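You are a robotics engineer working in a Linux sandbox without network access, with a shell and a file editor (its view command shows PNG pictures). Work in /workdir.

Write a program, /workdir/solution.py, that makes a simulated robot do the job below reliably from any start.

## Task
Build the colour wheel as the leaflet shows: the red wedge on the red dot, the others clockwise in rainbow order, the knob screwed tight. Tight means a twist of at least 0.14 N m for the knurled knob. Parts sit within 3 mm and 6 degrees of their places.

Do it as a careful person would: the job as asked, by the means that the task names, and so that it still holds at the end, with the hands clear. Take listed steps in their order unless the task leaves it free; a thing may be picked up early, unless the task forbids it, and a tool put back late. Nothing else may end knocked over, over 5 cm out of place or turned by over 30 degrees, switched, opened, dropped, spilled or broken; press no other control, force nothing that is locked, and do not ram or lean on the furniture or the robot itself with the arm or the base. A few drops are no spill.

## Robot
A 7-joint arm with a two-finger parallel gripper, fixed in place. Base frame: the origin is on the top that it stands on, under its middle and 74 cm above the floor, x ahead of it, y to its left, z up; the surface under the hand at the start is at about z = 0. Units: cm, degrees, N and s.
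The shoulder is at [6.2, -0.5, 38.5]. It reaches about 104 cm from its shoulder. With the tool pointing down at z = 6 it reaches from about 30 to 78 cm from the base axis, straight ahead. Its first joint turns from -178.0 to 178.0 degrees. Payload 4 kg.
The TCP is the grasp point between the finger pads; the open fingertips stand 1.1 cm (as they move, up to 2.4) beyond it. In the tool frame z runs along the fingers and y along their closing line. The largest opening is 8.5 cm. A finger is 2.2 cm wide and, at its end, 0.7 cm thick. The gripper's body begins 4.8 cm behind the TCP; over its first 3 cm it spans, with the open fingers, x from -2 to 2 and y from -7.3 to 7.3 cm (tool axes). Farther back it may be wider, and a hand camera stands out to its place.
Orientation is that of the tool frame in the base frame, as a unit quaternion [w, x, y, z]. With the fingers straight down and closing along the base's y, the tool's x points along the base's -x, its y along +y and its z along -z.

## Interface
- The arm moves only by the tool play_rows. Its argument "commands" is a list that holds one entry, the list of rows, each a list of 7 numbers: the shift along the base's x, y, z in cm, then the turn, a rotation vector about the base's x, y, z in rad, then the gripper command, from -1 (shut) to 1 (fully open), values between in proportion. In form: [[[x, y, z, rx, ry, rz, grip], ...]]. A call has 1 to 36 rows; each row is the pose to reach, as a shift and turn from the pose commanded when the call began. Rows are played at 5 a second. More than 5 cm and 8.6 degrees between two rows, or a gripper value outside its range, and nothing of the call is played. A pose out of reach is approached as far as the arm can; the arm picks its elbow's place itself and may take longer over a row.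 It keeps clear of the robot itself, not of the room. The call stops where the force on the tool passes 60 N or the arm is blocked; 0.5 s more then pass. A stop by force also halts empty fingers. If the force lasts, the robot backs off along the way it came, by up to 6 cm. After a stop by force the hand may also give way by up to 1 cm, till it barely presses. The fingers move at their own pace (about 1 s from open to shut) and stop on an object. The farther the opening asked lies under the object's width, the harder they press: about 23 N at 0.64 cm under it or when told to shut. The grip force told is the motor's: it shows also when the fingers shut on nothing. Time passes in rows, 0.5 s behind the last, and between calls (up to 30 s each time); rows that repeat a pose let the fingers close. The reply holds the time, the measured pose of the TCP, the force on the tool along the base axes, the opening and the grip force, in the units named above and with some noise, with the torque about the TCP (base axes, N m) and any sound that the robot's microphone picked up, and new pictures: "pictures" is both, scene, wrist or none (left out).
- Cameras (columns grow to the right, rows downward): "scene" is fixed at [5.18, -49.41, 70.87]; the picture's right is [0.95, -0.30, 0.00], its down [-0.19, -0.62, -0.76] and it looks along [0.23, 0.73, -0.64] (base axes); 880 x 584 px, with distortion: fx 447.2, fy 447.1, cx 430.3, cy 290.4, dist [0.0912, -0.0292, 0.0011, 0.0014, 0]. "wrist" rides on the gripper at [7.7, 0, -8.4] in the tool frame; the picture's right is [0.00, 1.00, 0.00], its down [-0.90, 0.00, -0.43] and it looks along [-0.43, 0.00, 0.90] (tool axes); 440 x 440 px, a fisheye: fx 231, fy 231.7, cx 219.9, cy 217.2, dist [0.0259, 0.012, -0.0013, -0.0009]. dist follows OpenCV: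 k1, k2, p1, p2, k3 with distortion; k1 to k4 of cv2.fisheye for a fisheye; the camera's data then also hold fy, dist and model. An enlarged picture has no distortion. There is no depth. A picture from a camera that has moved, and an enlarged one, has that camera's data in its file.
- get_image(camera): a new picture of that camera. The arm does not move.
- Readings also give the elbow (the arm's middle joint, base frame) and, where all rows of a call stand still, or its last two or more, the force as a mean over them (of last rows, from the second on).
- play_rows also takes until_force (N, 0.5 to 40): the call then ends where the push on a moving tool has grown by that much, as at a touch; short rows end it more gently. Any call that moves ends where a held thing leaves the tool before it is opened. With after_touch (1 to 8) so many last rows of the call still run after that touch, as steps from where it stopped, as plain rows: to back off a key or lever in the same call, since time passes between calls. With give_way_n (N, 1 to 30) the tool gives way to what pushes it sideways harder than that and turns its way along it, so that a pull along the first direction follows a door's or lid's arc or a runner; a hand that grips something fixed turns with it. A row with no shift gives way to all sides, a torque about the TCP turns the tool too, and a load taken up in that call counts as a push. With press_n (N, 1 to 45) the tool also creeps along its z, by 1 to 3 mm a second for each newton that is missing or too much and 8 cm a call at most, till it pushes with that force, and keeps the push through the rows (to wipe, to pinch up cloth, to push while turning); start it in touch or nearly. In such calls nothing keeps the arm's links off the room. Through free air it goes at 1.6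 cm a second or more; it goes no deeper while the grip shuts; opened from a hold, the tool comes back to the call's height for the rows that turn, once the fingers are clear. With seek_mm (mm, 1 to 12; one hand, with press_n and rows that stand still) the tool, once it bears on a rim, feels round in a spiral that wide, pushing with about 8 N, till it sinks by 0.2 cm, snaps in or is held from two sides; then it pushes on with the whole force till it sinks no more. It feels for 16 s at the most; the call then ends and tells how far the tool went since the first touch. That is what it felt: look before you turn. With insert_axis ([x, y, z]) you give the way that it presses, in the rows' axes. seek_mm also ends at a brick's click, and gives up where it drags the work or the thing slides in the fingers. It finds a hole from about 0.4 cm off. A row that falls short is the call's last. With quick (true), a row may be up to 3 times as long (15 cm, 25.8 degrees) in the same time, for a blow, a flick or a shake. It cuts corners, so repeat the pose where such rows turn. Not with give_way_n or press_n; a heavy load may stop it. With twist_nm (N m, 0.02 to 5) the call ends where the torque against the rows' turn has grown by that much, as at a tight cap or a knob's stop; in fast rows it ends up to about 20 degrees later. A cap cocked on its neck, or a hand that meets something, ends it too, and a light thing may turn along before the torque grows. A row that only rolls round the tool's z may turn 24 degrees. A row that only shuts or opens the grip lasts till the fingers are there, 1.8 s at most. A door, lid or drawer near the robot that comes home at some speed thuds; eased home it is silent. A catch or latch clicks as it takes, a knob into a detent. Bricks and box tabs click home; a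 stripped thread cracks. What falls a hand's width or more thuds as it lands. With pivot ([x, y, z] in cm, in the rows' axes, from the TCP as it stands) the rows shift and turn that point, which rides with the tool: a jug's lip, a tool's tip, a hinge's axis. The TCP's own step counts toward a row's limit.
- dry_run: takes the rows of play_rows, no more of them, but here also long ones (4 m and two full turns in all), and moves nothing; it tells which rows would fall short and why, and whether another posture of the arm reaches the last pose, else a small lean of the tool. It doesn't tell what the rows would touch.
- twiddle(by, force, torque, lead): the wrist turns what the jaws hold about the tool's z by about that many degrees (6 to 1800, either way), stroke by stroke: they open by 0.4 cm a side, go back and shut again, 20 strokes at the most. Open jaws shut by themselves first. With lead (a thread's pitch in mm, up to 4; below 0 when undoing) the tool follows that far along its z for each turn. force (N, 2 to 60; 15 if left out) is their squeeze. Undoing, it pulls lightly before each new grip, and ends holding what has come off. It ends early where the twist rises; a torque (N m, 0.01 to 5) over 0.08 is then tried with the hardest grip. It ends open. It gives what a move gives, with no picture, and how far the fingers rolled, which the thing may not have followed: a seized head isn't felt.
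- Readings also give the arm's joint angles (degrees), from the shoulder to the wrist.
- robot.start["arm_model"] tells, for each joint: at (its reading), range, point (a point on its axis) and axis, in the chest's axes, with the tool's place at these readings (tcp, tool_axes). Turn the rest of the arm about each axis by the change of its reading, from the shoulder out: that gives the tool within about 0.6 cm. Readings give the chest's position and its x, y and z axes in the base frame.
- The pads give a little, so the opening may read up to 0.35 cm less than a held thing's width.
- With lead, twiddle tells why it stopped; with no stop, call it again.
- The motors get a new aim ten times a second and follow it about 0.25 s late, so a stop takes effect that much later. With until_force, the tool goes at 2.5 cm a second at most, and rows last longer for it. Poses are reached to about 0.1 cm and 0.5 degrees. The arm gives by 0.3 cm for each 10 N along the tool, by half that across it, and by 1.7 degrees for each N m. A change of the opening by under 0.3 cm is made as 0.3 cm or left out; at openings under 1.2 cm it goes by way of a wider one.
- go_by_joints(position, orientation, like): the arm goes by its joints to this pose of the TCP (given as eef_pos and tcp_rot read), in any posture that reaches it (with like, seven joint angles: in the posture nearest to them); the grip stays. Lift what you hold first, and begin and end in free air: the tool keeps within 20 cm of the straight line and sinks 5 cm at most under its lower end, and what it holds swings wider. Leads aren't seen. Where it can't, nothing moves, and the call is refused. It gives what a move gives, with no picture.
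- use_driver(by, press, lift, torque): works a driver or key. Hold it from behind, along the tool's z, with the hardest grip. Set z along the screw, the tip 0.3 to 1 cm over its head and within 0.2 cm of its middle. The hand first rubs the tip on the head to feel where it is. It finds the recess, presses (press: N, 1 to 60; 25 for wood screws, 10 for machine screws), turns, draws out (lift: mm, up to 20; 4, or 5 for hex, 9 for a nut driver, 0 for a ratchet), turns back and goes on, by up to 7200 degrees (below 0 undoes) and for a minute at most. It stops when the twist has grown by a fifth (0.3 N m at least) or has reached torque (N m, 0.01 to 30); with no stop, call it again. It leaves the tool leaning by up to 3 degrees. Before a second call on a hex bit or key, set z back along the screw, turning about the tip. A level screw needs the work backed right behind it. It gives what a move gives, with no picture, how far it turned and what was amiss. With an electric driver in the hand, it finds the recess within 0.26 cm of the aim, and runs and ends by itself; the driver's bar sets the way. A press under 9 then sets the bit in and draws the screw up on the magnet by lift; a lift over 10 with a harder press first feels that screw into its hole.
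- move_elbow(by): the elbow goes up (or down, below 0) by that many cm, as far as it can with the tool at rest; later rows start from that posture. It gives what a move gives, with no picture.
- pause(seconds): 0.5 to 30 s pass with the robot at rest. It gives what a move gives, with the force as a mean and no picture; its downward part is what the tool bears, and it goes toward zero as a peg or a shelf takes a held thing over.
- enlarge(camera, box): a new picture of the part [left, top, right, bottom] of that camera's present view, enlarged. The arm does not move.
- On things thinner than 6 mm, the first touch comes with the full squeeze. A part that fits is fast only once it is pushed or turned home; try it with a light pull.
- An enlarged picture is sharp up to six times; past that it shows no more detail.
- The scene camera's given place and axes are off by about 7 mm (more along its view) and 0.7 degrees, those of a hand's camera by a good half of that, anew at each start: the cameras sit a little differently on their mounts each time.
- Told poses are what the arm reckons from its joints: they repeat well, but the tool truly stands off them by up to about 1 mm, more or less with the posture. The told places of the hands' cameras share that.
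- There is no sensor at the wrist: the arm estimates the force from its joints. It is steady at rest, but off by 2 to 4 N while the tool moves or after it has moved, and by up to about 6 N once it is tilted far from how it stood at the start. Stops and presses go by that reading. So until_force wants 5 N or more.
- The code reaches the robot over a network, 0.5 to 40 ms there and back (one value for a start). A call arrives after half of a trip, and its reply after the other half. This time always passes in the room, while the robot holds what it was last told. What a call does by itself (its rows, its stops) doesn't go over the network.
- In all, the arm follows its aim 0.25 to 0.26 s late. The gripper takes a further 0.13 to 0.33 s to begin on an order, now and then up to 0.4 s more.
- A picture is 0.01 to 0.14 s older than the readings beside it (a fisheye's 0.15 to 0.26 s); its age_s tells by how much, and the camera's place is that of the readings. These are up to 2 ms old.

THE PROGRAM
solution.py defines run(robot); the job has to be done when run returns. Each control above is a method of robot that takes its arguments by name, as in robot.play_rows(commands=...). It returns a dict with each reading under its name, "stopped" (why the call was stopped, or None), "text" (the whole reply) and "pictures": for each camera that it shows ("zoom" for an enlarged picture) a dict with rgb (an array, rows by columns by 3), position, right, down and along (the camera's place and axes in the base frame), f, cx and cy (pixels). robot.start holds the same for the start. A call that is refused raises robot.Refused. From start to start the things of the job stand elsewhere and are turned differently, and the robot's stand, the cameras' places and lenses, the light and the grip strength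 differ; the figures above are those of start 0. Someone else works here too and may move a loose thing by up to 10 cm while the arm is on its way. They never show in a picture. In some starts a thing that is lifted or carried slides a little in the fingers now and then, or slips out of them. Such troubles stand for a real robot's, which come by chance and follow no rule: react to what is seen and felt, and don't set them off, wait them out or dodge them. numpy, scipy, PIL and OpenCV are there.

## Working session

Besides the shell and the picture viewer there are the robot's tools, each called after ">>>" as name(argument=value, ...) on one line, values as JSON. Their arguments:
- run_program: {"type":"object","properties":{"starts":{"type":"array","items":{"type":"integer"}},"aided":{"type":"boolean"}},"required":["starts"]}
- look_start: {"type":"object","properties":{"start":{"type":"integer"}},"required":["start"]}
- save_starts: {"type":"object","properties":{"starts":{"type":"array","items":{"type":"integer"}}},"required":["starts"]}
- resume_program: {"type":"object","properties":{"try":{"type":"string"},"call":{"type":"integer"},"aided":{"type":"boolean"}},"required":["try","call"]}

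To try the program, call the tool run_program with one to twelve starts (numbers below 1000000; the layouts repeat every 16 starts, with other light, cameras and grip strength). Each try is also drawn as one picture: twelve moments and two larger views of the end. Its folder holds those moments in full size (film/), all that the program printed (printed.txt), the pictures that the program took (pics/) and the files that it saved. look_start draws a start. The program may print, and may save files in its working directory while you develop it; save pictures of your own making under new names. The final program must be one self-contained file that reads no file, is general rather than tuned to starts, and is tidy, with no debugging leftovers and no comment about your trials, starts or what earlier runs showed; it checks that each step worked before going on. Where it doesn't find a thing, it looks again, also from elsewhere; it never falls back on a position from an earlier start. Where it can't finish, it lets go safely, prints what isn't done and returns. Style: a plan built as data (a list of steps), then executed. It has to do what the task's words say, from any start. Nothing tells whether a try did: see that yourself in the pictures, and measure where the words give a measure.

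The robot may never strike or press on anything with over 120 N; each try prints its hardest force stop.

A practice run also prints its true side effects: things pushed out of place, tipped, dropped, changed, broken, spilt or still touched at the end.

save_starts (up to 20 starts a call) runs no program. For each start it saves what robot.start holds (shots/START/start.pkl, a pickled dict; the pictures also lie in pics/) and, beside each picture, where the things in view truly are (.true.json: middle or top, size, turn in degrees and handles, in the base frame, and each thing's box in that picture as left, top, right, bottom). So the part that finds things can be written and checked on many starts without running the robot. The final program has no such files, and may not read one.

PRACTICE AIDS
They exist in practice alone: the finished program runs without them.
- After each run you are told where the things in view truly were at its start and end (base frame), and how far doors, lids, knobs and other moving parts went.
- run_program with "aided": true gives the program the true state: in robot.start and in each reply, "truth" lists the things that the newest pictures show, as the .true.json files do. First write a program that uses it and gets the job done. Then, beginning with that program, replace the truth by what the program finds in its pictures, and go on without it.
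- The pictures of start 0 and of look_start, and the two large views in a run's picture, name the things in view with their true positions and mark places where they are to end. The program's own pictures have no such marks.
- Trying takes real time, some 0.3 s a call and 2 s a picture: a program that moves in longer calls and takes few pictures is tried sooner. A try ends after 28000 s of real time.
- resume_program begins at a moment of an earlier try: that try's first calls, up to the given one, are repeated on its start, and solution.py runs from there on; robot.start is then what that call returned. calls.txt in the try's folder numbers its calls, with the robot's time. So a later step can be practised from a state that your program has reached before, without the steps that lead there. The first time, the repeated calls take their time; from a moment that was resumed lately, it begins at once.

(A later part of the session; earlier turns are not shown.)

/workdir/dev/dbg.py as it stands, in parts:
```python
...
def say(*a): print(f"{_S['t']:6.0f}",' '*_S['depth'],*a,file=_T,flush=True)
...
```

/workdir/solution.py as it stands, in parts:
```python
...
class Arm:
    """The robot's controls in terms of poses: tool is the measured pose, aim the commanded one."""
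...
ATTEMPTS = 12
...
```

View /tmp/m.png

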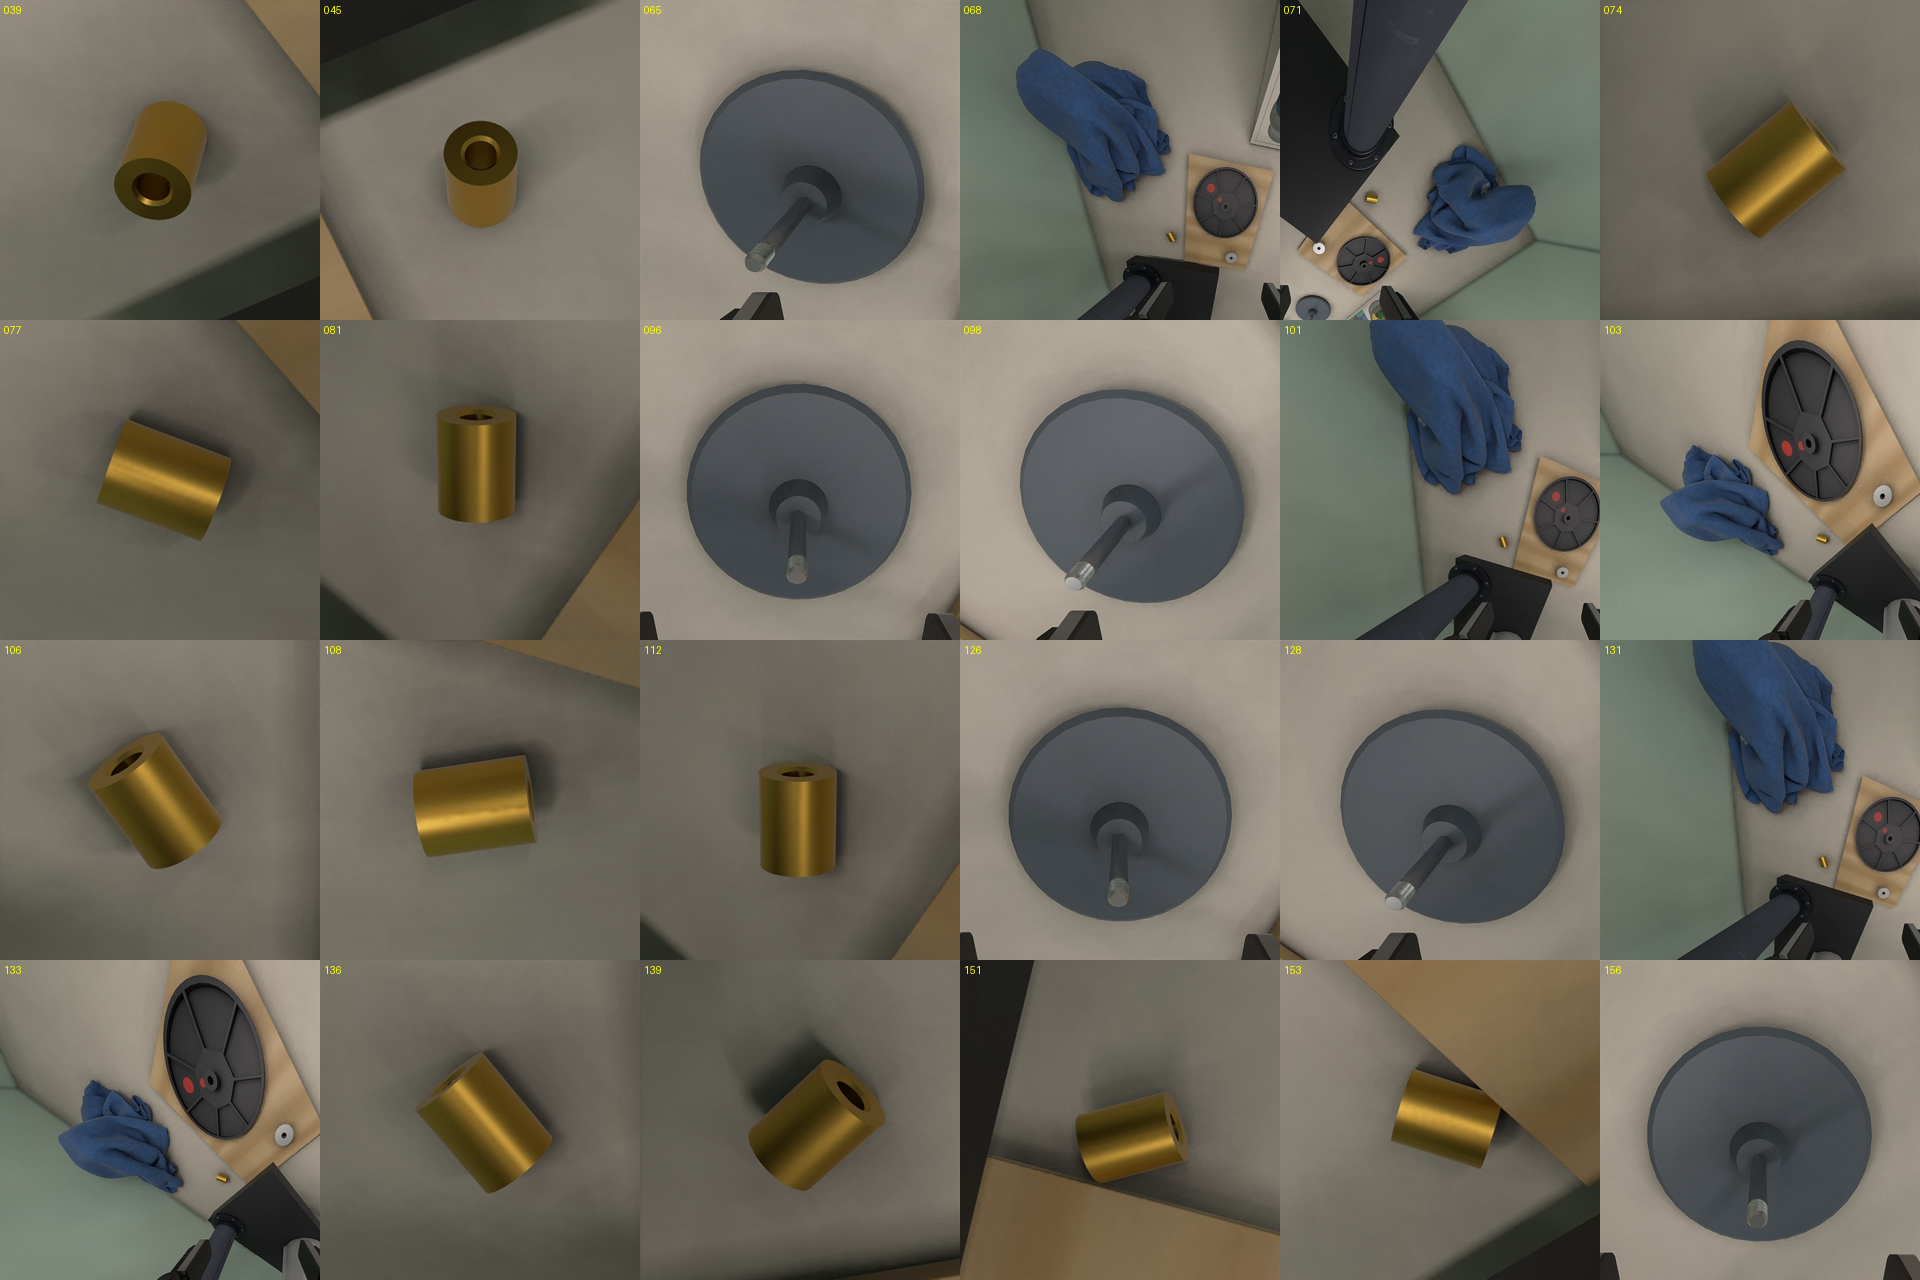

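```bash
cd /workdir/dev; cat mkres.py; echo ------; cat res.py; echo ------; cat dbg.py; echo ------; cat mk.sh; echo -----; cat h.py; echo ----; cat tr.sh; cat ed.py
```

```text
# mkres.py RUN VIEW 'goal words' : harness that takes up the job from a logged state
import sys,pickle,glob
import numpy as np
l=pickle.load(open(f'/workdir/runs/{sys.argv[1]}/views.pkl','rb'))[int(sys.argv[2])]
A=lambda a:f'np.array({np.round(a,5).tolist()})'
D=lambda d:'{'+','.join(f'{k!r}:{A(v)}' for k,v in d.items())+'}'
open('res.py','w').write(f'''
_ji2=Job.__init__
def _init2(s,r):
    _ji2(s,r); b=s.scout.bench=Bench({A(l["frame"])}); b.parts={D(l["parts"])}; b.props={D(l["props"])}; b.fitted={l["fitted"]}
    s.scout.eyes.mounting={A(l["mounting"])}; s.disturbed=True; s.arm.opening=-1; s.arm.grip(WIDEST); s.hand.rise()
Job.__init__=_init2
PLAN=PLAN[next(i for i,s in enumerate(PLAN) if {sys.argv[3]!r} in s.goal):]
{"PLAN=PLAN[:"+sys.argv[4]+"]" if len(sys.argv)>4 else ""}
''')
------

_ji2=Job.__init__
def _init2(s,r):
    _ji2(s,r); b=s.scout.bench=Bench(np.array([[-0.0, 1.0, 0.0, 32.0], [-1.0, -0.0, 0.0, 20.0], [0.0, 0.0, 1.0, 0.0], [0.0, 0.0, 0.0, 1.0]])); b.parts={'stand':np.array([[0.99995, 0.00974, -0.00197, 21.50107], [-0.00973, 0.99992, 0.00864, 44.24962], [0.00206, -0.00862, 0.99996, 0.05716], [0.0, 0.0, 0.0, 1.0]]),'red':np.array([[-0.99997, -0.00645, -0.00345, 16.35138], [0.00642, -0.99994, 0.00892, 44.33354], [-0.0035, 0.00889, 0.99995, 6.88189], [0.0, 0.0, 0.0, 1.0]]),'orange':np.array([[-0.61843, -0.78584, -0.00345, 18.31635], [0.78579, -0.61843, 0.00892, 48.34727], [-0.00914, 0.00281, 0.99995, 6.85288], [0.0, 0.0, 0.0, 1.0]]),'yellow':np.array([[0.22881, -0.97347, -0.00345, 22.6796], [0.97344, 0.22877, 0.00892, 49.31367], [-0.00789, -0.00539, 0.99995, 6.8593], [0.0, 0.0,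 0.0, 1.0]]),'green':np.array([[0.90375, -0.42806, -0.00345, 26.15553], [0.42807, 0.9037, 0.00892, 46.50501], [-0.0007, -0.00953, 0.99995, 6.89632], [0.0, 0.0, 0.0, 1.0]]),'teal':np.array([[0.89814, 0.43969, -0.00345, 26.12669], [-0.43965, 0.89813, 0.00892, 42.03628], [0.00702, -0.00649, 0.99995, 6.93607], [0.0, 0.0, 0.0, 1.0]]),'blue':np.array([[0.98723, 0.15929, -0.0, 27.56293], [-0.15929, 0.98723, -0.0, 11.2793], [0.0, 0.0, 1.0, 2.2], [0.0, 0.0, 0.0, 1.0]]),'purple':np.array([[0.64199, 0.76671, 0.00322, 32.13886], [-0.76576, 0.64098, 0.05255, 21.77731], [0.03823, -0.0362, 0.99861, 2.71087], [0.0, 0.0, 0.0, 1.0]]),'wheel':np.array([[-0.99997, -0.00645, -0.00345, 21.50607], [0.00642, -0.99994, 0.00892, 44.28797], [-0.0035, 0.00889, 0.99995, 5.5], [0.0, 0.0, 0.0, 1.0]]),'bush':np.array([[0.99995, 0.00975, -0.0022, 21.49258], [-0.00972, 0.99991, 0.00949, 44.28678], [0.0023, -0.00947, 0.99995, 4.35699], [0.0, 0.0, 0.0, 1.0]]),'knob':np.array([[0.46189, -0.11491, -0.87946, 18.09098], [-0.08442, 0.98137, -0.17256, 65.22762], [0.88291, 0.15395, 0.44359, 1.65452], [0.0, 0.0, 0.0, 1.0]])}; b.props={'wedge board':np.array([[-0.00578, 0.99998, -6e-05, 32.20907], [-0.99998, -0.00578, -2e-05, 18.98462], [-2e-05, 6e-05, 1.0, 0.00241], [0.0, 0.0, 0.0, 1.0]]),'wheel board':np.array([[0.00762, 0.99997, -7e-05, 32.00821], [-0.99997, 0.00762, -1e-05, 69.06331], [-1e-05, 7e-05, 1.0, 0.00758], [0.0, 0.0, 0.0, 1.0]]),'tub':np.array([[-0.02548, 0.99968, 0.00082, 40.17087], [-0.99968, -0.02548, -0.00025, -5.41462], [-0.00023, -0.00082, 1.0, -0.00442], [0.0, 0.0, 0.0, 1.0]])}; b.fitted=['stand', 'bush', 'wheel', 'red', 'orange', 'yellow', 'green', 'teal']
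    s.scout.eyes.mounting=np.array([[0.00943, -0.9014, -0.43288, 7.7909], [0.99996, 0.00831, 0.00448, -0.59123], [-0.00044, -0.4329, 0.90144, -8.45896], [0.0, 0.0, 0.0, 1.0]]); s.disturbed=True; s.arm.opening=-1; s.arm.grip(WIDEST); s.hand.rise()
Job.__init__=_init2
PLAN=PLAN[next(i for i,s in enumerate(PLAN) if 'put the blue' in s.goal):]
PLAN=PLAN[:4]
_cg=choose_grasp; _done=set()
def choose_grasp(b,n,*a): return _cg(b,n,*a) if n in _done else None
_sh=Hand.shove
def _shove(s,n,*a): _done.add(n); _sh(s,n,*a)
Hand.shove=_shove
------


# ---- development only
import pickle, time, sys, traceback
np.set_printoptions(precision=2,suppress=True,linewidth=250)
LOG=[]; TAG=['']; TRUTH={}; _T=open('trace.txt','w'); _S={'t':0,'depth':0,'job':None}
def say(*a): print(f"{_S['t']:6.0f}",' '*_S['depth'],*a,file=_T,flush=True)
def _key(n): return n.split()[0] if 'wedge' in n else n.split()[-1]
class _Spy:
    def __init__(s,r): s._r=r; s.start=r.start; s.Refused=r.Refused; s.n=0
    def __getattr__(s,k):
        f=getattr(s._r,k)
        def g(**a):
            s.n+=1; r=f(**a); _S['t']=r.get('t',_S['t'])
            for t in r.get('truth') or []:
                if 'board' not in t['name']: TRUTH[_key(t['name'])]=t
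            opts={x:y for x,y in a.items() if x not in('commands','position','orientation','like','box','camera')}
            if r.get('stopped') or r.get('sound') or (k=='twiddle' and s.n%8<2) or 'seek_mm' in a:
                say(f'#{s.n}',k,opts,'->',(r.get('stopped') or '')[:150],'| p',np.array(r['eef_pos']),'F',r['wrist_force'],'w',r['grip_width'],'q',np.round(r['joint angles']),r.get('sound') or '',{x:r[x] for x in('fingers rolled',) if x in r})
            b=_S['job'] and getattr(_S['job'],'scout',None) and _S['job'].bench
            if b and 'joint angles' in r and k not in('enlarge','dry_run'):
                gp=Obstacles(b.fixtures()).gap(forward(np.array(r['joint angles'],float))[1])
                if gp<0: say('GAP',f'#{s.n}',k,round(gp,1),np.round(r['joint angles']))
            if k=='dry_run' and 'every row' not in r['text']: say('dry',r['text'][:300])
            if 'seek_mm' in a and not _S.get('seek'): _S['seek']=1; say(r['text'][:600])
            if k=='enlarge' and not _S.get('enl'): _S['enl']=1; say(list(r.keys()))
            return r
        return g
def _err(name,f):
    t=TRUTH.get(name)
    if t is None or f is None: return ''
    c=placed(f,[0,0,{'stand':4.65,'wheel':1.3}.get(name,0)])
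    dy=(bearing(f[:3,0])-90-t['yaw']+180)%360-180 if name in COLOURS or name=='wheel' else 0
    return f"err{c-t['centre']} T{t['tilt']} dy{dy:.1f}"
def _fr(f): return f"{f[:3,3]} t{angle(f[:3,2],Z):.1f} y{bearing(f[:3,0]):.1f}"
_fh=Eyes.from_hand
def _from_hand(self,picture):
    v=_fh(self,picture); b=_S['job'].bench; v.no=len(LOG)
    LOG.append(dict(tag=TAG[0],tool=v.tool,mounting=self.mounting.copy(),width=v.width,t=_S['t'],kind='wrist' if picture.get('model')=='fisheye' else 'zoom',truth=dict(TRUTH),
        parts=b and dict(b.parts),fitted=b and list(b.fitted),frame=b and b.frame,props=b and dict(b.props),pic={k:x for k,x in picture.items() if k!='rgb'},jpg=cv2.imencode('.png',v.rgb)[1])); return v
Eyes.from_hand=_from_hand
def _wrap(owner,name,before=None,after=None):
    f=owner[name] if isinstance(owner,dict) else getattr(owner,name)
    def g(*a,**k):
        old=TAG[0]
        if before: TAG[0]=name; say(f'{name} #{_S["spy"].n}',before(*a,**k)); _S['depth']+=1
        c=time.process_time()
        try: r=f(*a,**k)
        except Trouble as e:
            if before: say('!!',e)
            raise
        finally:
            TAG[0]=old
            if before: _S['depth']-=1
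        if after and (x:=after(r,*a,**k)): say(f'={name}',x,f'({time.process_time()-c:.0f}s)' if time.process_time()-c>3 else '')
        return r
    owner.__setitem__(name,g) if isinstance(owner,dict) else setattr(owner,name,g)
_N={id(s):n for n,s in SHAPES.items()}; G=globals()
_wrap(G,'identify',None,lambda r,n,v,*a:f"{n} v{[x.no for x in v]} m{r[1]:.2f} {_fr(r[0])} {_err(n,r[0])}")
_wrap(G,'locate_prop',None,lambda r,n,*a:f"{n} m{r[1]:.2f}")
_wrap(G,'find_bench',None,lambda r,*a:f"{r[1]:.2f} {_fr(r[0])}")
_wrap(G,'search',None,lambda r,s,f,sh,st,v,*a,**k:TAG[0] in('track','regard_held','seen_in_seat') and f"v{[x.no for x in v]} m{r.match:.2f} d{r.frame[:3,3]-f[0][:3,3]} r{np.degrees(turn_between(f[0],r.frame))}")
_wrap(G,'refine',None,lambda r,s,f,v,*a,**k:(f"m{r.match:.2f} {r.remount[:3]} {np.degrees(r.remount[3:])}" if 'remount' in k else 'axes' in k and f"steady m{r.match:.2f} d{(r.frame[:3,3]-f[:3,3])@k['axes'][:3,:3]} r{np.degrees(turn_between(f,r.frame))@k['axes'][:3,:3]}"))
_wrap(G,'choose_grasp',None,lambda r,b,n,g,*a:f"{n} goals{len(g)} z{g[0][2,3]:.1f} "+('none' if not r else f"c{r[0].cost:.1f}+{r[1].cost:.1f} w{r[0].width} o{r[0].opening:.1f} pitch{angle(r[0].hold[:3,2],-Z):.0f} roll{angle(r[0].hold[:3,2],r[0].tool[:3,2]):.0f} tilt{angle(r[1].tool[:3,2],-Z):.0f} q{np.round(r[1].joints)}"))
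_wrap(Scout,'track',lambda s,n,*a:n,lambda r,s,n,*a:_fr(s.bench.parts[n])+' '+_err(n,s.bench.parts[n]))
_wrap(Scout,'seen_in_seat',lambda s,n,*a,**k:n,lambda r,s,n,*a,**k:f"{r} {_err(n,s.bench.seat(n))}")
_wrap(Scout,'examine',lambda s,n,p:f'{n} {p}')
_wrap(Scout,'overlook',lambda s,p:p)
_wrap(Hand,'regard_held',lambda s:'',lambda r,s:_fr(s.bench.parts[s.name])+' '+_err(s.name,s.bench.parts[s.name]))
_wrap(Hand,'pick',lambda s,n,*a:n,lambda r,s,*a:f'w{s.arm.width}')
_wrap(Hand,'sink',lambda s,*a,**k:'',lambda r,s,t,*a,**k:f'{r} short{s.arm.tool[:3,3]-t[:3,3]}')
_wrap(Hand,'set_down',lambda s:s.name)
_wrap(Hand,'shove',lambda s,n,w,sh:f'{n} {_fr(w.tool)} {sh}')
_wrap(Job,'recover',lambda s:'')
_wrap(Arm,'travel',None,lambda r,s,t,j,*a:(np.abs(s.joints-j).max()>12 or distance(s.tool,t)>.15) and f'off {distance(s.tool,t):.2f} {np.round(s.joints)} want {np.round(j)}')
_ji=Job.__init__
def _init(s,r): _S['job']=s; _ji(s,r)
Job.__init__=_init
def _step(st):
    def a(job,*x): say('STEP',st.goal,f'#{_S["spy"].n}'); return st.action(job,*x)
    return st._replace(action=a)
PLAN=[_step(s) for s in PLAN]
_run=run
def run(robot):
    _S['spy']=_Spy(robot); c=time.time()
    try: _run(_S['spy'])
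    except Exception: say(traceback.format_exc()); print(traceback.format_exc()[-700:])
    finally: pickle.dump(LOG,open('views.pkl','wb')); say('real',round(time.time()-c),'cpu',round(time.process_time()))
------
#!/bin/bash
cd /workdir/dev; cat p[0-9]_*.py "$@" > ../solution.py; python3 -m py_compile ../solution.py
-----
from data import *
def log(run):
    d=sorted(glob.glob(f'/workdir/runs/{run}*/views.pkl'),key=len)[0]; out=[]
    for i,l in enumerate(pickle.load(open(d,'rb'))):
        p=dict(l['pic']); p['rgb']=cv2.imdecode(l['jpg'],1); v=View(p,l['tool']@l['mounting'],l['tool'],l['width']); v.l=l; v.no=i; v.tag=l['tag']
        if l['parts'] is not None:
            b=Bench(l['frame']); b.parts=dict(l['parts']); b.fitted=list(l['fitted']); b.props=dict(l['props']); v.bench=b
        out.append(v)
    return out
def show(V,nos,cols=4,size=400,items=None):
    O=[]
    for n in nos:
        o=draw(V[n],items(V[n]) if items else []); cv2.putText(o,f'{n} {V[n].tag}',(8,36),0,1.3,(255,255,0),3); O.append(o)
    sheet(O,cols,size)
if __name__=='__main__':
    V=log(sys.argv[1]); nos=[int(a) for a in sys.argv[2].split(',')]; name=sys.argv[3] if len(sys.argv)>3 else None
    show(V,nos,min(4,len(nos)),items=name and (lambda v:[(SHAPES[name],v.bench.parts[name])]))
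----
#!/bin/bash
# tr.sh run from to [width]
sed -n "/$2/,/${3:-NEVER}/p" /workdir/runs/$1/trace.txt | grep -v -e 'track #' -e 'sink #' -e 'regard_held #' -e 'seen_in_seat #' -e '=search' | sed -e 's/the force on the tool changed.*tool got//' -e 's/play_rows //' -e "s/{'until_force': /{uf/" | cut -c1-${4:-170}
def sub(f,*pairs):
    s=open(f).read()
    for a,b in zip(pairs[::2],pairs[1::2]):
        assert s.count(a)==1,(f,a,s.count(a)); s=s.replace(a,b)
    open(f,'w').write(s)
def cut(f,a,b,new):
    s=open(f).read(); i=s.index(a); j=s.index(b,i) if b else len(s); open(f,'w').write(s[:i]+new+s[j:])
```

```bash
cd /workdir/dev; cat p3_parts.py; cat p6_scout.py
```

```text
# ---------------------------------------------------------------- the parts

COLOURS = ("red", "orange", "yellow", "green", "teal", "blue", "purple")
DARK = ("stand", "wheel")
SECTOR = 360 / len(COLOURS)
POCKET_RADIUS = 5.15
POCKET_FLOOR, WHEEL_TOP, HUB_TOP = 0.4, 1.2, 2.6
CONE_TOP, SPINDLE_TOP = 3.05, 9.3


def sector(inner, outer, inset, z):
    """The outline of a wedge or a pocket, about the wheel's axis."""
    half = np.radians(SECTOR / 2)
    heel = (inner, inner * np.tan(half) - inset / np.cos(half))
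    arc = np.linspace(-1, 1, 9) * (half - np.arcsin(inset / outer))
    flat = np.vstack([(heel[0], -heel[1]), np.c_[np.cos(arc), np.sin(arc)] * outer, heel])
    return np.c_[flat, np.full(len(flat), z)]


WEDGE = np.vstack([sector(3.0 + bevel, 7.3 - bevel, 0.23 + bevel, z)
                   for bevel, z in ((0.15, -1), (0, -0.85), (0, 0.85), (0.15, 1))]) - POCKET_RADIUS * X
STAND = np.vstack([drum(6.5, 0, 1.2, 72), ring(6.1, 1.6, 72)])
SOLIDS = {
    "stand": [STAND, drum(1.7, 1.6, CONE_TOP), drum(0.4, CONE_TOP, SPINDLE_TOP)],
    "bush": [drum(1.0, -1.25, 1.25)],
    "wheel": [drum(7.8, 0, WHEEL_TOP, 72), drum(1.05, WHEEL_TOP, HUB_TOP)],
    "knob": [drum(1.6, -0.5, 1), drum(0.9, -1, -0.5)],
    **{colour: [WEDGE] for colour in COLOURS},
}
SCREW_TRAVEL, THREAD_PITCH_MM = 0.75, 1.25

# Where a part goes: the part that carries it, its pose there, how far above that pose it enters,
# and how far it is then screwed down.
Seat = namedtuple("Seat", "base pose entry travel", defaults=[0.0])
SEATS = {
    "bush": Seat("stand", at(z=CONE_TOP + 1.25), SPINDLE_TOP - CONE_TOP),
    "wheel": Seat("stand", at(z=CONE_TOP + 2.5), SPINDLE_TOP - CONE_TOP - 2.5),
    **{colour: Seat("wheel", about(Z, -SECTOR * pocket) @ at(POCKET_RADIUS, 0, POCKET_FLOOR + 1),
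                    WHEEL_TOP - POCKET_FLOOR) for pocket, colour in enumerate(COLOURS)},
    "knob": Seat("wheel", at(z=HUB_TOP + 1 + SCREW_TRAVEL), 0.4, SCREW_TRAVEL),
}

# The things that parts lie on or next to: their usual place in the bench frame, and their outlines.
PROPS = {
    "wedge board": (at(0, 0), [rectangle(23, 26, z) for z in (0, BOARD_TOP)]),
    "wheel board": (at(-50, 0), [rectangle(19, 26, z) for z in (0, BOARD_TOP)]),
    "tub": (at(24, 8), [rectangle(18, 28, 7, 3)]),
}
BOARDS = ("wedge board", "wheel board")
TUB = np.vstack([rectangle(18.4, 28.4, z, 3) for z in (0, 7.2)])
LOOSE_THINGS = block((-200, 200), (-200, 200), (0, SPINDLE_TOP))
CRUISE = SPINDLE_TOP + 2.5


def extent(name):
    return float(np.abs(SOLIDS[name][0]).max())


class Bench:
    """What is known of the workplace: where each thing was last seen, and which parts are fitted."""

    def __init__(self, frame):
        self.parts = {}
        self.fitted = ["stand"]
        self.anchor(frame)

    def anchor(self, frame):
        self.frame = frame
        self.props = {name: frame @ place for name, (place, _) in PROPS.items()}

    def group(self, name):
        """The parts that move together with this one."""
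        return self.fitted if name in self.fitted else [name]

    def update(self, name, frame):
        change = frame @ inverse(self.parts.setdefault(name, frame))
        for member in self.group(name):
            self.parts[member] = change @ self.parts[member]

    def seat(self, name):
        frame = self.parts[SEATS[name].base] @ SEATS[name].pose
        return frame if name in COLOURS else with_axis(frame, Z)

    def travel_left(self, name):
        """How far a fitted part has yet to be screwed down."""
        return SEATS[name].travel - (self.seat(name)[2, 3] - self.parts[name][2, 3])

    def fixtures(self):
        return ([(np.eye(4), points) for points in MOUNT] + [(self.props["tub"], TUB)]
                + [(self.frame, points) for points in FURNITURE.values()])

    def boards(self):
        return [(self.props[name], np.vstack(PROPS[name][1])) for name in BOARDS]

    def solids(self, without=()):
        """The fixtures and the parts: all that can hide something."""
        return self.fixtures() + [(frame, points) for name, frame in self.parts.items() if name not in without
                                  for points in SOLIDS[name]]

    def obstacles(self, without=()):
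        return Obstacles(self.solids(without) + self.boards())

    def airspace(self):
        """What the hand travels clear of: the fixtures, and any place where a loose thing may stand by now."""
        return Obstacles(self.fixtures() + [(np.eye(4), LOOSE_THINGS)])

    def taken(self, point, name):
        """Whether something that may be mistaken for the part is known to be at this point."""
        unlike = () if name in DARK else DARK
        return (Obstacles(self.solids([*self.group(name), *unlike])).distances(point[None])[0] < 0.05
                or Obstacles(self.fixtures()).distances(point[None])[0] < 0.7)

    def free_spot(self, name, near):
        """A level place with room for the part and the hand, at an easy reach and close to a point."""
        radius = extent(name) + 1.5
        things, boards = Obstacles(self.solids([name])), Obstacles(self.boards())
        best = None
        for point in placed(self.frame, block(np.arange(-62, 10, 2), np.arange(-22, 10, 2), (0,))):
            under = set(boards.distances(point + ring(radius, BOARD_TOP / 2, 12)) < 0)
            room = things.distances(point + [Z, 7 * Z]).min() - radius
            if len(under) == 1 and room > 0:
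                cost = (max(0, 7 - room) + max(0, abs(np.linalg.norm((point - SHOULDER)[:2]) - 48) - 6) / 2
                        + np.linalg.norm(point - near) / 15)
                if best is None or cost < best[0]:
                    best = cost, point + BOARD_TOP * under.pop() * Z
        if best is None:
            raise Trouble(f"no room to set the {name} down")
        return best[1]


def viewpoint(arm, eyes, bench, point, reach, slope, others):
    """A tool pose and posture from which the hand's camera sees the point from about reach cm, at this
    slope to the tool's axis, along a line that differs from those to the other eye points."""
    heading = about(Z, bearing(point - SHOULDER))
    balls, airspace, screens = hand_balls(arm.opening), bench.airspace(), Obstacles(bench.fixtures())
    options = []
    for lean, bank, yaw in product((0, 15, -15, 30, -30, 45, -45, 60), (0, 22, -22), yaws(30)):
        tool = heading @ about(Y, lean) @ about(X, bank) @ yaw @ DOWN
        effort = abs(lean) / 20 + abs(bank) / 12 + np.linalg.norm(turn_between(arm.tool, tool)) / 2
        for side in (0, 0.3, -0.3):
            sight = tool[:3, :3] @ unit(np.array([slope, side, 1]))
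            slant, apart = angle(sight, -Z), min((angle(sight, point - other) for other in others), default=90)
            if slant < 65 and apart > 14:
                cost = effort + abs(side) + max(0, slant - 30) / 10 + max(0, 30 - apart) / 2
                options += [(cost + 4 * (farther - 1), tool, point - reach * farther * sight)
                            for farther in (1, 1.15, 1.35, 1.7)]
    best = None
    for cost, tool, eye in sorted(options, key=lambda option: option[0]):
        if best is not None and cost > best[0] - 0.3:
            break
        tool = shifted(tool, eye - tool[:3, :3] @ eyes.mounting[:3, 3])
        line = np.c_[np.linspace(point + 5 * unit(eye - point), eye, 12), np.full(12, 0.7)]
        if airspace.gap(balls, tool) > CLEARANCE and screens.gap(line) > 0 and not arm.is_barred(tool):
            found = posture([tool], airspace, arm.joints)
            if found and (best is None or cost + found[1] < best[0]):
                best = cost + found[1], tool, found[0]
    if best is None:
        raise Trouble("no viewpoint within reach")
    return best[1:]


# ---------------------------------------------------------------- looking for things

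# Places in the bench frame: where the things are laid out, and where else to look for one.
STAND_AREA, WEDGE_AREA, WHEEL_AREA = (-26, -3, 2.2), (-1, 0, 2.2), (-52, -4, 2.2)
SEARCH_AREAS = (STAND_AREA, WEDGE_AREA, WHEEL_AREA, (-15, -22, 2.2), (-42, -26, 2.2), (-66, -22, 2.2), (-25, 14, 2.2))
ON_WHEEL = SEATS["wheel"].pose[2, 3] + WHEEL_TOP
MOUNTING_ERROR = (0.25, 0.25, 0.6, 0.45, 0.45, 0.45)
CLEAR_MATCH, FAIR_MATCH = 0.42, 0.3


class Scout:
    """Keeps the map of the bench up to date."""

    def __init__(self, arm):
        self.arm, self.eyes, self.bench = arm, Eyes(arm), None

    def look(self, point, radius, count=2, reach=21, slope=-0.33):
        """Pictures of the point's surroundings from different sides, taken with the hand empty."""
        self.arm.grip(WIDEST)
        views = []
        for _ in range(count + 5):
            tool, joints = viewpoint(self.arm, self.eyes, self.bench, point, reach, slope, [view.eye for view in views])
            with suppress(Refusal):
                self.arm.travel(tool, joints, self.bench.airspace(), hand_balls(WIDEST))
                views.append(self.eyes.close_up(drum(radius, -1, 1.5) + point))
            if len(views) == count:
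                return views
        raise Trouble("the arm finds no way to a viewpoint")

    def overlook(self, middle):
        return self.look(middle, 20, reach=34, slope=-0.14)

    def picture_of(self, name):
        return self.eyes.close_up(placed(self.bench.parts[name], drum(extent(name) + 1, -1, 2)))

    def map_bench(self):
        """Finds the two boards in wide views, rolling the hand for more of them if need be."""
        views, start = [self.eyes.scene()], self.arm.aim
        for roll in (0, 70, -70):
            if roll:
                self.arm.slide(start @ about(Z, roll))
            views.append(self.eyes.wide())
            frame, score = find_bench(views)
            if score > 0.3:
                self.bench = Bench(frame)
                return
        self.arm.slide(start)
        raise Trouble("the boards were not found")

    def calibrate(self):
        """Finds the stand, and corrects the camera's mounting until views of it from three sides agree."""
        for place in self.leads("stand"):
            for _ in range(3):
                views = self.look(place * [1, 1, 0] + 2 * Z, 9, count=3, reach=26)
                guesses = [identify("stand", [view], place, self.bench, *LIES["stand"][0])[0] for view in views]
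                frame, match, remount = refine(SHAPES["stand"], at(*np.mean(guesses, axis=0)[:3, 3]), views,
                                               (1, 1, 0.03, 0.1, 0.1, 0.01), self.bench.fixtures(),
                                               reaches=(0.8, 0.5, 0.3, 0.15, 0, 0), remount=MOUNTING_ERROR)
                if match < CLEAR_MATCH:
                    break
                self.eyes.mounting = nudged(self.eyes.mounting, remount)
                place = frame[:3, 3]
                if np.linalg.norm(remount[:3]) < 0.15:
                    self.bench.update("stand", grounded("stand", frame))
                    return
        raise Trouble("the stand was not found")

    def survey(self, area, names):
        """Notes where the named props and loose parts are in an area of the bench."""
        bench = self.bench
        middle = placed(bench.frame, area)
        views = self.overlook(middle)
        for name in names:
            if name in PROPS:
                frame, match, _ = locate_prop(name, views, bench.frame @ PROPS[name][0])
                if name == "wedge board" and match > CLEAR_MATCH:
                    bench.anchor(frame)
                if match > FAIR_MATCH:
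                    bench.props[name] = frame
                continue
            places = [place for place in spot(name, views, middle, bench) if np.linalg.norm(place - middle) < 23]
            fits = [identify(name, views, place, bench, *LIES[name][0]) for place in places[:3]]
            frame, match = max(fits, key=lambda fit: fit[1], default=(None, 0))
            if match > FAIR_MATCH:
                bench.update(name, grounded(name, frame))

    def survey_around(self, name):
        """Notes anew where the loose parts near this one are."""
        bench = self.bench
        if name in bench.parts:
            near = [other for other, frame in bench.parts.items()
                    if other not in bench.fitted and distance(frame, bench.parts[name]) < 20]
            with suppress(Trouble):
                self.survey(placed(inverse(bench.frame), [*bench.parts[name][:2, 3], 2.2]), near)

    def leads(self, name):
        """Places to look for the part: where it last was, then those that wide views suggest."""
        bench = self.bench
        middles = list(placed(bench.frame, SEARCH_AREAS))
        if name in bench.parts:
            last = bench.parts[name][:3, 3]
            yield last
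            middles = sorted([np.r_[last[:2], 2.2], *middles], key=lambda middle: np.linalg.norm(middle - last))
        for middle in middles:
            try:
                views = self.overlook(middle)
            except Trouble:
                continue
            places = [] if name == "wheel" and name in bench.fitted else spot(name, views, middle, bench)[:3]
            if "wheel" in bench.fitted:
                high = spot(name, views, np.r_[middle[:2], ON_WHEEL + (name != "wheel") * 1.6], bench)
                axle, span = bench.parts["wheel"][:3, 3], 16 if name == "wheel" else 8
                places = [place for place in high if np.linalg.norm(place - axle) < span][:2] + places
            yield from places

    def examine(self, name, place):
        """Measures the part's pose if it is near the place. Gives the views, or None if it isn't there."""
        bench = self.bench
        try:
            views = self.look(place, extent(name) + 1.8, reach=19 + extent(name) / 2)
        except Trouble:
            return None
        if name in bench.fitted:
            return views if self.follow(name, views, place) else None
        grounds = (0,) if name in DARK else (ON_WHEEL - 1, ON_WHEEL + 1) if place[2] > ON_WHEEL else (0, 2)
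        for ground, (attitudes, heights) in product(grounds, LIES[name]):
            frame, match = identify(name, views, place, bench, attitudes, np.add(heights, ground))
            if match > CLEAR_MATCH:
                bench.update(name, grounded(name, frame))
                return views
        return None

    def follow(self, name, views, place):
        """Measures the stand or the wheel on it, with all that it carries. Gives whether the views show it."""
        bench = self.bench
        before = bench.parts[name]
        found, _ = identify(name, views, place, bench, yaws(3 if name == "wheel" else 360), (before[2, 3],) * 2)
        for guess in (found, before):
            bench.update(name, guess)
            try:
                self.track(name, views, CLEAR_MATCH)
                return True
            except Trouble:
                bench.update(name, before)
        return False

    def find(self, name):
        for place in self.leads(name):
            if views := self.examine(name, place):
                return views
        raise Trouble(f"the {name} was not found")

    def track(self, name, views, least=FAIR_MATCH):
        """Corrects the pose of a part that should be all but where it was last seen."""
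        bench = self.bench
        before, (shape, others) = bench.parts[name], looks(name, bench)
        tilt, turn = {"stand": (0.1, 0.01), "bush": (0.5, 0.01), "knob": (0.5, 0.01)}.get(name, (0.7, 3))
        spread = 0.3, 0.3, 0.1 if name in bench.fitted else 0.03, tilt, tilt, turn
        frames = [before @ about(Z, turn * steps) for steps in (0, 1, -1, 2, -2)]
        frame, match, _ = search(shape, frames, grid((-0.4, 0.4), (-0.4, 0.4), (0, 0), 0.2), 0.3,
                                 views, spread, others, before, keep=2)
        if match < least or distance(frame, before) > 0.7 or not in_colour(name, frame, views, others):
            raise Trouble(f"the {name} is no longer where it was")
        bench.update(name, frame)

    def seen_in_seat(self, name, views):
        """Whether the views show the part in its seat, or screwed down from there."""
        bench = self.bench
        seat, travel, others = bench.seat(name), SEATS[name].travel, bench.solids([name])
        if name == "wheel":
            frame, match = identify(name, views, seat[:3, 3], bench, LIES[name][0][0], (seat[2, 3],) * 2)
        else:
            side, tilt = (0.15, 5) if name in COLOURS else (0.05, 1)
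            spread, shifts = (side, side, 0.3, tilt, tilt, 3), grid((0, 0), (0, 0), (-0.9 - travel, 0.9), 0.15)
            nearest = refine(SHAPES[name], seat, views, spread, others, reaches=(0.15, 0.08, 0, 0))
            frame, match, _ = better(nearest, search(SHAPES[name], [seat], shifts, 0.3, views, spread, others))
        seat = shifted(seat, -np.clip(seat[2, 3] - frame[2, 3], 0, travel) * Z)
        off = (frame - seat)[:3, 3]
        seated = (np.linalg.norm(off[:2]) < 0.3 and -0.3 < off[2] < (0.5 if name in COLOURS else 0.3)
                  and angle(frame[:3, 2], seat[:3, 2]) < 5
                  and match > FAIR_MATCH and in_colour(name, frame, views, others))
        if seated:
            bench.parts[name] = frame if name == "wheel" else seat
        return seated
```

```bash
cd /workdir; for d in runs/029_*; do echo "== $d"; cat $d/printed.txt | head -8; done
```

```text
== runs/029_start2000
Could not put the yellow wedge in its pocket yet: the part slipped from the fingers
Could not put the yellow wedge in its pocket yet: the yellow is not seen in its seat
The colour wheel is built and its knob is tight.
== runs/029_start2001
Could not put the bush on the spindle yet: the part slipped from the fingers
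Could not put the bush on the spindle yet: the fingers closed badly at the bush
Could not put the bush on the spindle yet: the fingers closed badly at the bush
Could not put the bush on the spindle yet: the fingers can't get at the bush
Could not put the bush on the spindle yet: the fingers can't get at the bush
Could not put the bush on the spindle yet: the fingers can't get at the bush
Could not put the bush on the spindle yet: the fingers can't get at the bush
Could not put the bush on the spindle yet: the fingers can't get at the bush
== runs/029_start2002
Could not put the bush on the spindle yet: the bush is not seen in its seat
Could not put the orange wedge in its pocket yet: the fingers closed badly at the orange
Could not put the teal wedge in its pocket yet: the teal sits too badly in the fingers to be fitted
The colour wheel is built and its knob is tight.
== runs/029_start2003
The colour wheel is built and its knob is tight.
== runs/029_start2004
Could not put the yellow wedge in its pocket yet: the fingers closed badly at the yellow
The colour wheel is built and its knob is tight.
== runs/029_start2005
Could not put the bush on the spindle yet: the part slipped from the fingers
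Could not put the red wedge in its pocket yet: the part slipped from the fingers
Could not put the red wedge in its pocket yet: the fingers closed badly at the red
Could not put the yellow wedge in its pocket yet: the yellow sits too badly in the fingers to be fitted
The colour wheel is built and its knob is tight.
== runs/029_start2006
Could not put the yellow wedge in its pocket yet: the yellow sits too badly in the fingers to be fitted
Could not put the purple wedge in its pocket yet: the fingers closed badly at the purple
The colour wheel is built and its knob is tight.
== runs/029_start2007
Could not put the blue wedge in its pocket yet: the fingers closed badly at the blue
The colour wheel is built and its knob is tight.
== runs/029_start2008
The colour wheel is built and its knob is tight.
== runs/029_start2009
Could not put the bush on the spindle yet: the fingers closed badly at the bush
Could not put the yellow wedge in its pocket yet: the part slipped from the fingers
The colour wheel is built and its knob is tight.
== runs/029_start2011
Could not put the purple wedge in its pocket yet: the part slipped from the fingers
Could not put the purple wedge in its pocket yet: the fingers closed badly at the purple
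The colour wheel is built and its knob is tight.
== runs/029_start2012
Could not put the yellow wedge in its pocket yet: the part slipped from the fingers
The colour wheel is built and its knob is tight.
```

```bash
cd /workdir/dev; cp ../solution.py /workdir/dev/final_v29.py; cat > lim.py <<'E'

PLAN=PLAN[:5]; ATTEMPTS=4
_g=Arm.grip
def _grip(s,o):
    _g(s,o)
    if o==0: say('shut w',s.width,'p',s.tool[:3,3],'z',s.tool[:3,2],'y',s.tool[:3,1],'aim',s.aim[:3,3],'truth',TRUTH.get('bush'))
Arm.grip=_grip
E
./mk.sh dbg.py lim.py
```

```text
(no output)
```

>>> run_program(starts=[2001], aided=true)

```text
start 2001: the program ran to its end; ended at 143 s after 61 calls; force stops 0; side effects: none; picture: runs/030_start2001/film.png
truly, at the start (base frame, cm): spindle stand middle [37.2, 35.7, 4.6], turned -134.0 degrees; brass bush middle [-2.8, 23.0, 1.3], turned 22.0 degrees; pocket wheel middle [11.2, 35.9, 2.5], turned 50.0 degrees; red wedge middle [68.7, 36.4, 2.2], turned 8.0 degrees; orange wedge middle [51.9, 29.7, 2.2], turned -34.0 degrees; yellow wedge middle [57.0, 43.2, 2.2], turned -53.0 degrees; green wedge middle [57.9, 20.0, 2.2], turned 178.0 degrees; teal wedge middle [69.8, 43.3, 2.2], turned -4.0 degrees; blue wedge middle [68.7, 27.4, 2.2], turned -9.0 degrees; purple wedge middle [61.2, 31.9, 2.2], turned 3.0 degrees; knurled knob middle [15.2, 23.1, 2.2], turned 0.0 degrees; wheel board middle [11.2, 31.9, 0.6], turned 0.0 degrees; blue t-shirt middle [-13.6, 43.8, 3.5], its own corners (two of the hem, then the upper outer ends) [[-14.1, 35.8, 0.2], [-15.9, 43.4, 0.1], [-3.8, 45.5, 0.1], [-20.9, 37.8, 0.3]], the middle of its top edge [-8.3, 53.1, 0.2], 17% lying open; colour wheel leaflet middle [35.2, 58.5, 13.3], turned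 0.0 degrees
truly, at the end (base frame, cm): spindle stand middle [37.2, 35.7, 4.6], turned -134.0 degrees; brass bush middle [37.2, 35.7, 4.3], turned -67.0 degrees; pocket wheel middle [11.2, 35.9, 2.5], turned 50.0 degrees; red wedge middle [68.7, 36.4, 2.2], turned 8.0 degrees; orange wedge middle [51.9, 29.7, 2.2], turned -34.0 degrees; yellow wedge middle [57.0, 43.2, 2.2], turned -53.0 degrees; green wedge middle [57.9, 20.0, 2.2], turned 178.0 degrees; teal wedge middle [69.8, 43.3, 2.2], turned -4.0 degrees; blue wedge middle [68.7, 27.4, 2.2], turned -9.0 degrees; purple wedge middle [61.2, 31.9, 2.2], turned 3.0 degrees; knurled knob middle [15.2, 23.1, 2.2], turned 0.0 degrees; colour wheel leaflet middle [35.2, 58.5, 13.3], turned 0.0 degrees; wedge board middle [61.2, 32.0, 0.6], turned 0.0 degrees; wheel board middle [11.2, 31.9, 0.6], turned 0.0 degrees
The colour wheel is built and its knob is tight.
```

```bash
cd /workdir; cat runs/030_start2001/trace.txt | cut -c1-330 | tail -32; sed -n 28,62p runs/030_start2001/calls.txt | tr '\n' ';'
```

```text
   107   shut w 1.92 p [-1.98 24.36  2.89] z [-0.35 -0.61 -0.71] y [-0.86  0.51 -0.  ] aim [-2.03 24.38  2.89] truth {'name': 'brass bush', 'centre': [-2.8, 23.0, 1.3], 'size': [2.0, 1.9, 2.5], 'yaw': 22.0, 'tilt': 0, 'foot_top_z': [0.0, 2.5]}
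   112  =pick w1.92 
   116  regard_held #46 
   116   =refine steady m0.80 d[ 0.03  0.04 -0.04] r[-0.5   2.34 -0.38] 
   116   =search v[16] m0.22 d[-0.69  0.36 -0.02] r[ 0.21 -0.3   0.38] 
   116   =search v[16] m0.21 d[-0.81  0.4  -1.  ] r[ -9.22 -16.28   0.31] 
   116   =search v[16] m0.30 d[-1.08  0.68  0.33] r[ 7.38 12.47  0.03] 
   116   =search v[16] m0.27 d[-1.08  0.68  0.62] r[4.24 5.81 0.37] 
   116   =search v[16] m0.46 d[-1.2   0.73  0.6 ] r[ 5.37 10.38 -0.23] 
   116   =search v[16] m0.60 d[-1.29  0.77  0.4 ] r[ 3.97  9.46 -0.34] 
   116   =search v[16] m0.74 d[-1.37  0.82  0.22] r[ 3.66  7.58 -0.13] 
   116   =search v[16] m0.82 d[-1.41  0.83  0.14] r[ 1.85  5.01 -0.08] 
   116   =search v[16] m0.80 d[-1.42  0.92  0.07] r[ 3.38  0.76 -0.11] 
   116   =search v[16] m0.89 d[-1.47  0.87  0.03] r[-1.39 -1.01  0.25] 
   116   =search v[16] m0.92 d[-1.45  0.87 -0.01] r[-3.89 -6.29  0.05] 
   116   =search v[16] m0.85 d[-1.54  0.91 -0.07] r[-4.85 -6.73  0.26] 
   116   =search v[16] m0.78 d[-1.61  0.96 -0.01] r[-4.62 -7.27  0.34] 
   116   =search v[16] m0.67 d[-1.64  0.97 -0.02] r[ -6.9  -10.76   0.31] 
   116   =search v[16] m0.60 d[-1.75  0.99  0.05] r[-8.14 -9.79  1.3 ] 
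   116   =search v[16] m0.27 d[-1.82  1.07  1.04] r[-2.56 -3.56  0.36] 
   116   =search v[16] m0.25 d[-1.94  1.14  0.98] r[-2.96 -4.28  0.01] 
   116  =regard_held [37.1  35.75 13.11] t4.6 y-90.3 err[0.   0.05 0.01] T1 dy0.0 
   116  track #48 stand
   116   =search v[17] m0.77 d[ 0.15 -0.02  0.08] r[0.   0.01 0.02] 
   116  =track [37.26 35.68  0.08] t0.0 y0.0 err[ 0.06 -0.02  0.13] T0 dy0.0 
   116  sink #48 
   136   #57 play_rows {'until_force': 6} -> stopped in row 32: the force on the tool changed by as much as was asked; the commanded pose now lies on the row's line, as far along as the tool got | p [38.44 34.97  6.03] F [-1.8, 0.3, 2.6] w 1.92 q [ 24.  66.  -3.  81. -34.  63. 148.]  {}
   136  =sink True short[-0.05  0.04 -0.06] 
   142  seen_in_seat #61 bush
   142   =search v[18] m0.94 d[0.01 0.01 0.06] r[ 0.04 -0.19 -0.  ] 
   142  =seen_in_seat True err[ 0.06 -0.02  0.08] T0 dy0.0 
   142  real 88 cpu 39
28 70.3 s go_by_joints;29 70.3 s enlarge;30 74.3 s go_by_joints;31 78.5 s go_by_joints;32 78.5 s enlarge;33 85.4 s go_by_joints;34 88.2 s go_by_joints;35 90.9 s go_by_joints;36 92.8 s play_rows;37 92.8 s enlarge;38 93.0 s dry_run;39 93.9 s play_rows;40 94.8 s play_rows;41 95.7 s play_rows;42 102.4 s play_rows;43 105.1 s play_rows;44 106.8 s play_rows;45 112.3 s play_rows;46 116.3 s go_by_joints;47 116.3 s enlarge;48 118.5 s enlarge;49 120.1 s play_rows;50 121.0 s play_rows;51 121.9 s play_rows;52 123.7 s play_rows;53 124.5 s play_rows;54 125.5 s play_rows;55 126.4 s play_rows;56 129.1 s play_rows;57 136.0 s play_rows;58 137.5 s play_rows;59 140.6 s play_rows;60 142.5 s play_rows;61 142.5 s enlarge;
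```

```bash
cd /workdir/dev; python mkres.py 030_start2001 15 'put the bush' 1; cat > lim.py <<'E'

ATTEMPTS=2
_g=Arm.grip
def _grip(s,o):
    _g(s,o)
    if o==0: say('shut w',s.width,'p',s.tool[:3,3],'z',s.tool[:3,2],'y',s.tool[:3,1],'aim',s.aim[:3,3],'truth',TRUTH.get('bush'))
Arm.grip=_grip
E
./mk.sh dbg.py res.py lim.py
```

```text
(no output)
```

>>> resume_program(try="029_start2001", call=49, aided=true)

```text
start 2001: the program ran to its end; ended at 328 s after 67 calls; force stops 0; side effects: none; picture: runs/031_start2001/film.png
truly, at the start (base frame, cm): spindle stand middle [37.2, 35.7, 4.6], turned -134.0 degrees; brass bush middle [-2.8, 23.0, 1.3], turned 22.0 degrees; pocket wheel middle [11.2, 35.9, 2.5], turned 50.0 degrees; red wedge middle [68.7, 36.4, 2.2], turned 8.0 degrees; orange wedge middle [51.9, 29.7, 2.2], turned -34.0 degrees; yellow wedge middle [57.0, 43.2, 2.2], turned -53.0 degrees; green wedge middle [57.9, 20.0, 2.2], turned 178.0 degrees; teal wedge middle [69.8, 43.3, 2.2], turned -4.0 degrees; blue wedge middle [68.7, 27.4, 2.2], turned -9.0 degrees; purple wedge middle [61.2, 31.9, 2.2], turned 3.0 degrees; knurled knob middle [15.2, 23.1, 2.2], turned 0.0 degrees; wheel board middle [11.2, 31.9, 0.6], turned 0.0 degrees; blue t-shirt middle [-13.6, 43.8, 3.5], its own corners (two of the hem, then the upper outer ends) [[-14.1, 35.8, 0.2], [-15.9, 43.4, 0.1], [-3.8, 45.5, 0.1], [-20.9, 37.8, 0.3]], the middle of its top edge [-8.3, 53.1, 0.2], 17% lying open; colour wheel leaflet middle [35.2, 58.5, 13.3], turned 0.0 degrees
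truly, at the end (base frame, cm): spindle stand middle [37.2, 35.7, 4.6], turned -134.0 degrees; brass bush middle [-4.6, 21.8, 1.0], turned -143.0 degrees; pocket wheel middle [11.2, 35.9, 2.5], turned 50.0 degrees; red wedge middle [68.7, 36.4, 2.2], turned 8.0 degrees; orange wedge middle [51.9, 29.7, 2.2], turned -34.0 degrees; yellow wedge middle [57.0, 43.2, 2.2], turned -53.0 degrees; green wedge middle [57.9, 20.0, 2.2], turned 178.0 degrees; teal wedge middle [69.8, 43.3, 2.2], turned -4.0 degrees; blue wedge middle [68.7, 27.4, 2.2], turned -9.0 degrees; purple wedge middle [61.2, 31.9, 2.2], turned 3.0 degrees; knurled knob middle [15.2, 23.1, 2.2], turned 0.0 degrees; wheel board middle [11.2, 31.9, 0.6], turned 0.0 degrees; blue t-shirt middle [-13.6, 43.8, 3.5], its own corners (two of the hem, then the upper outer ends) [[-14.1, 35.8, 0.2], [-15.9, 43.4, 0.1], [-3.8, 45.5, 0.1], [-20.9, 37.8, 0.3]], the middle of its top edge [-8.3, 53.1, 0.2], 17% lying open
Could not put the bush on the spindle yet: the fingers closed badly at the bush
Could not put the bush on the spindle yet: the fingers can't get at the bush
Not done: put the bush on the spindle
```

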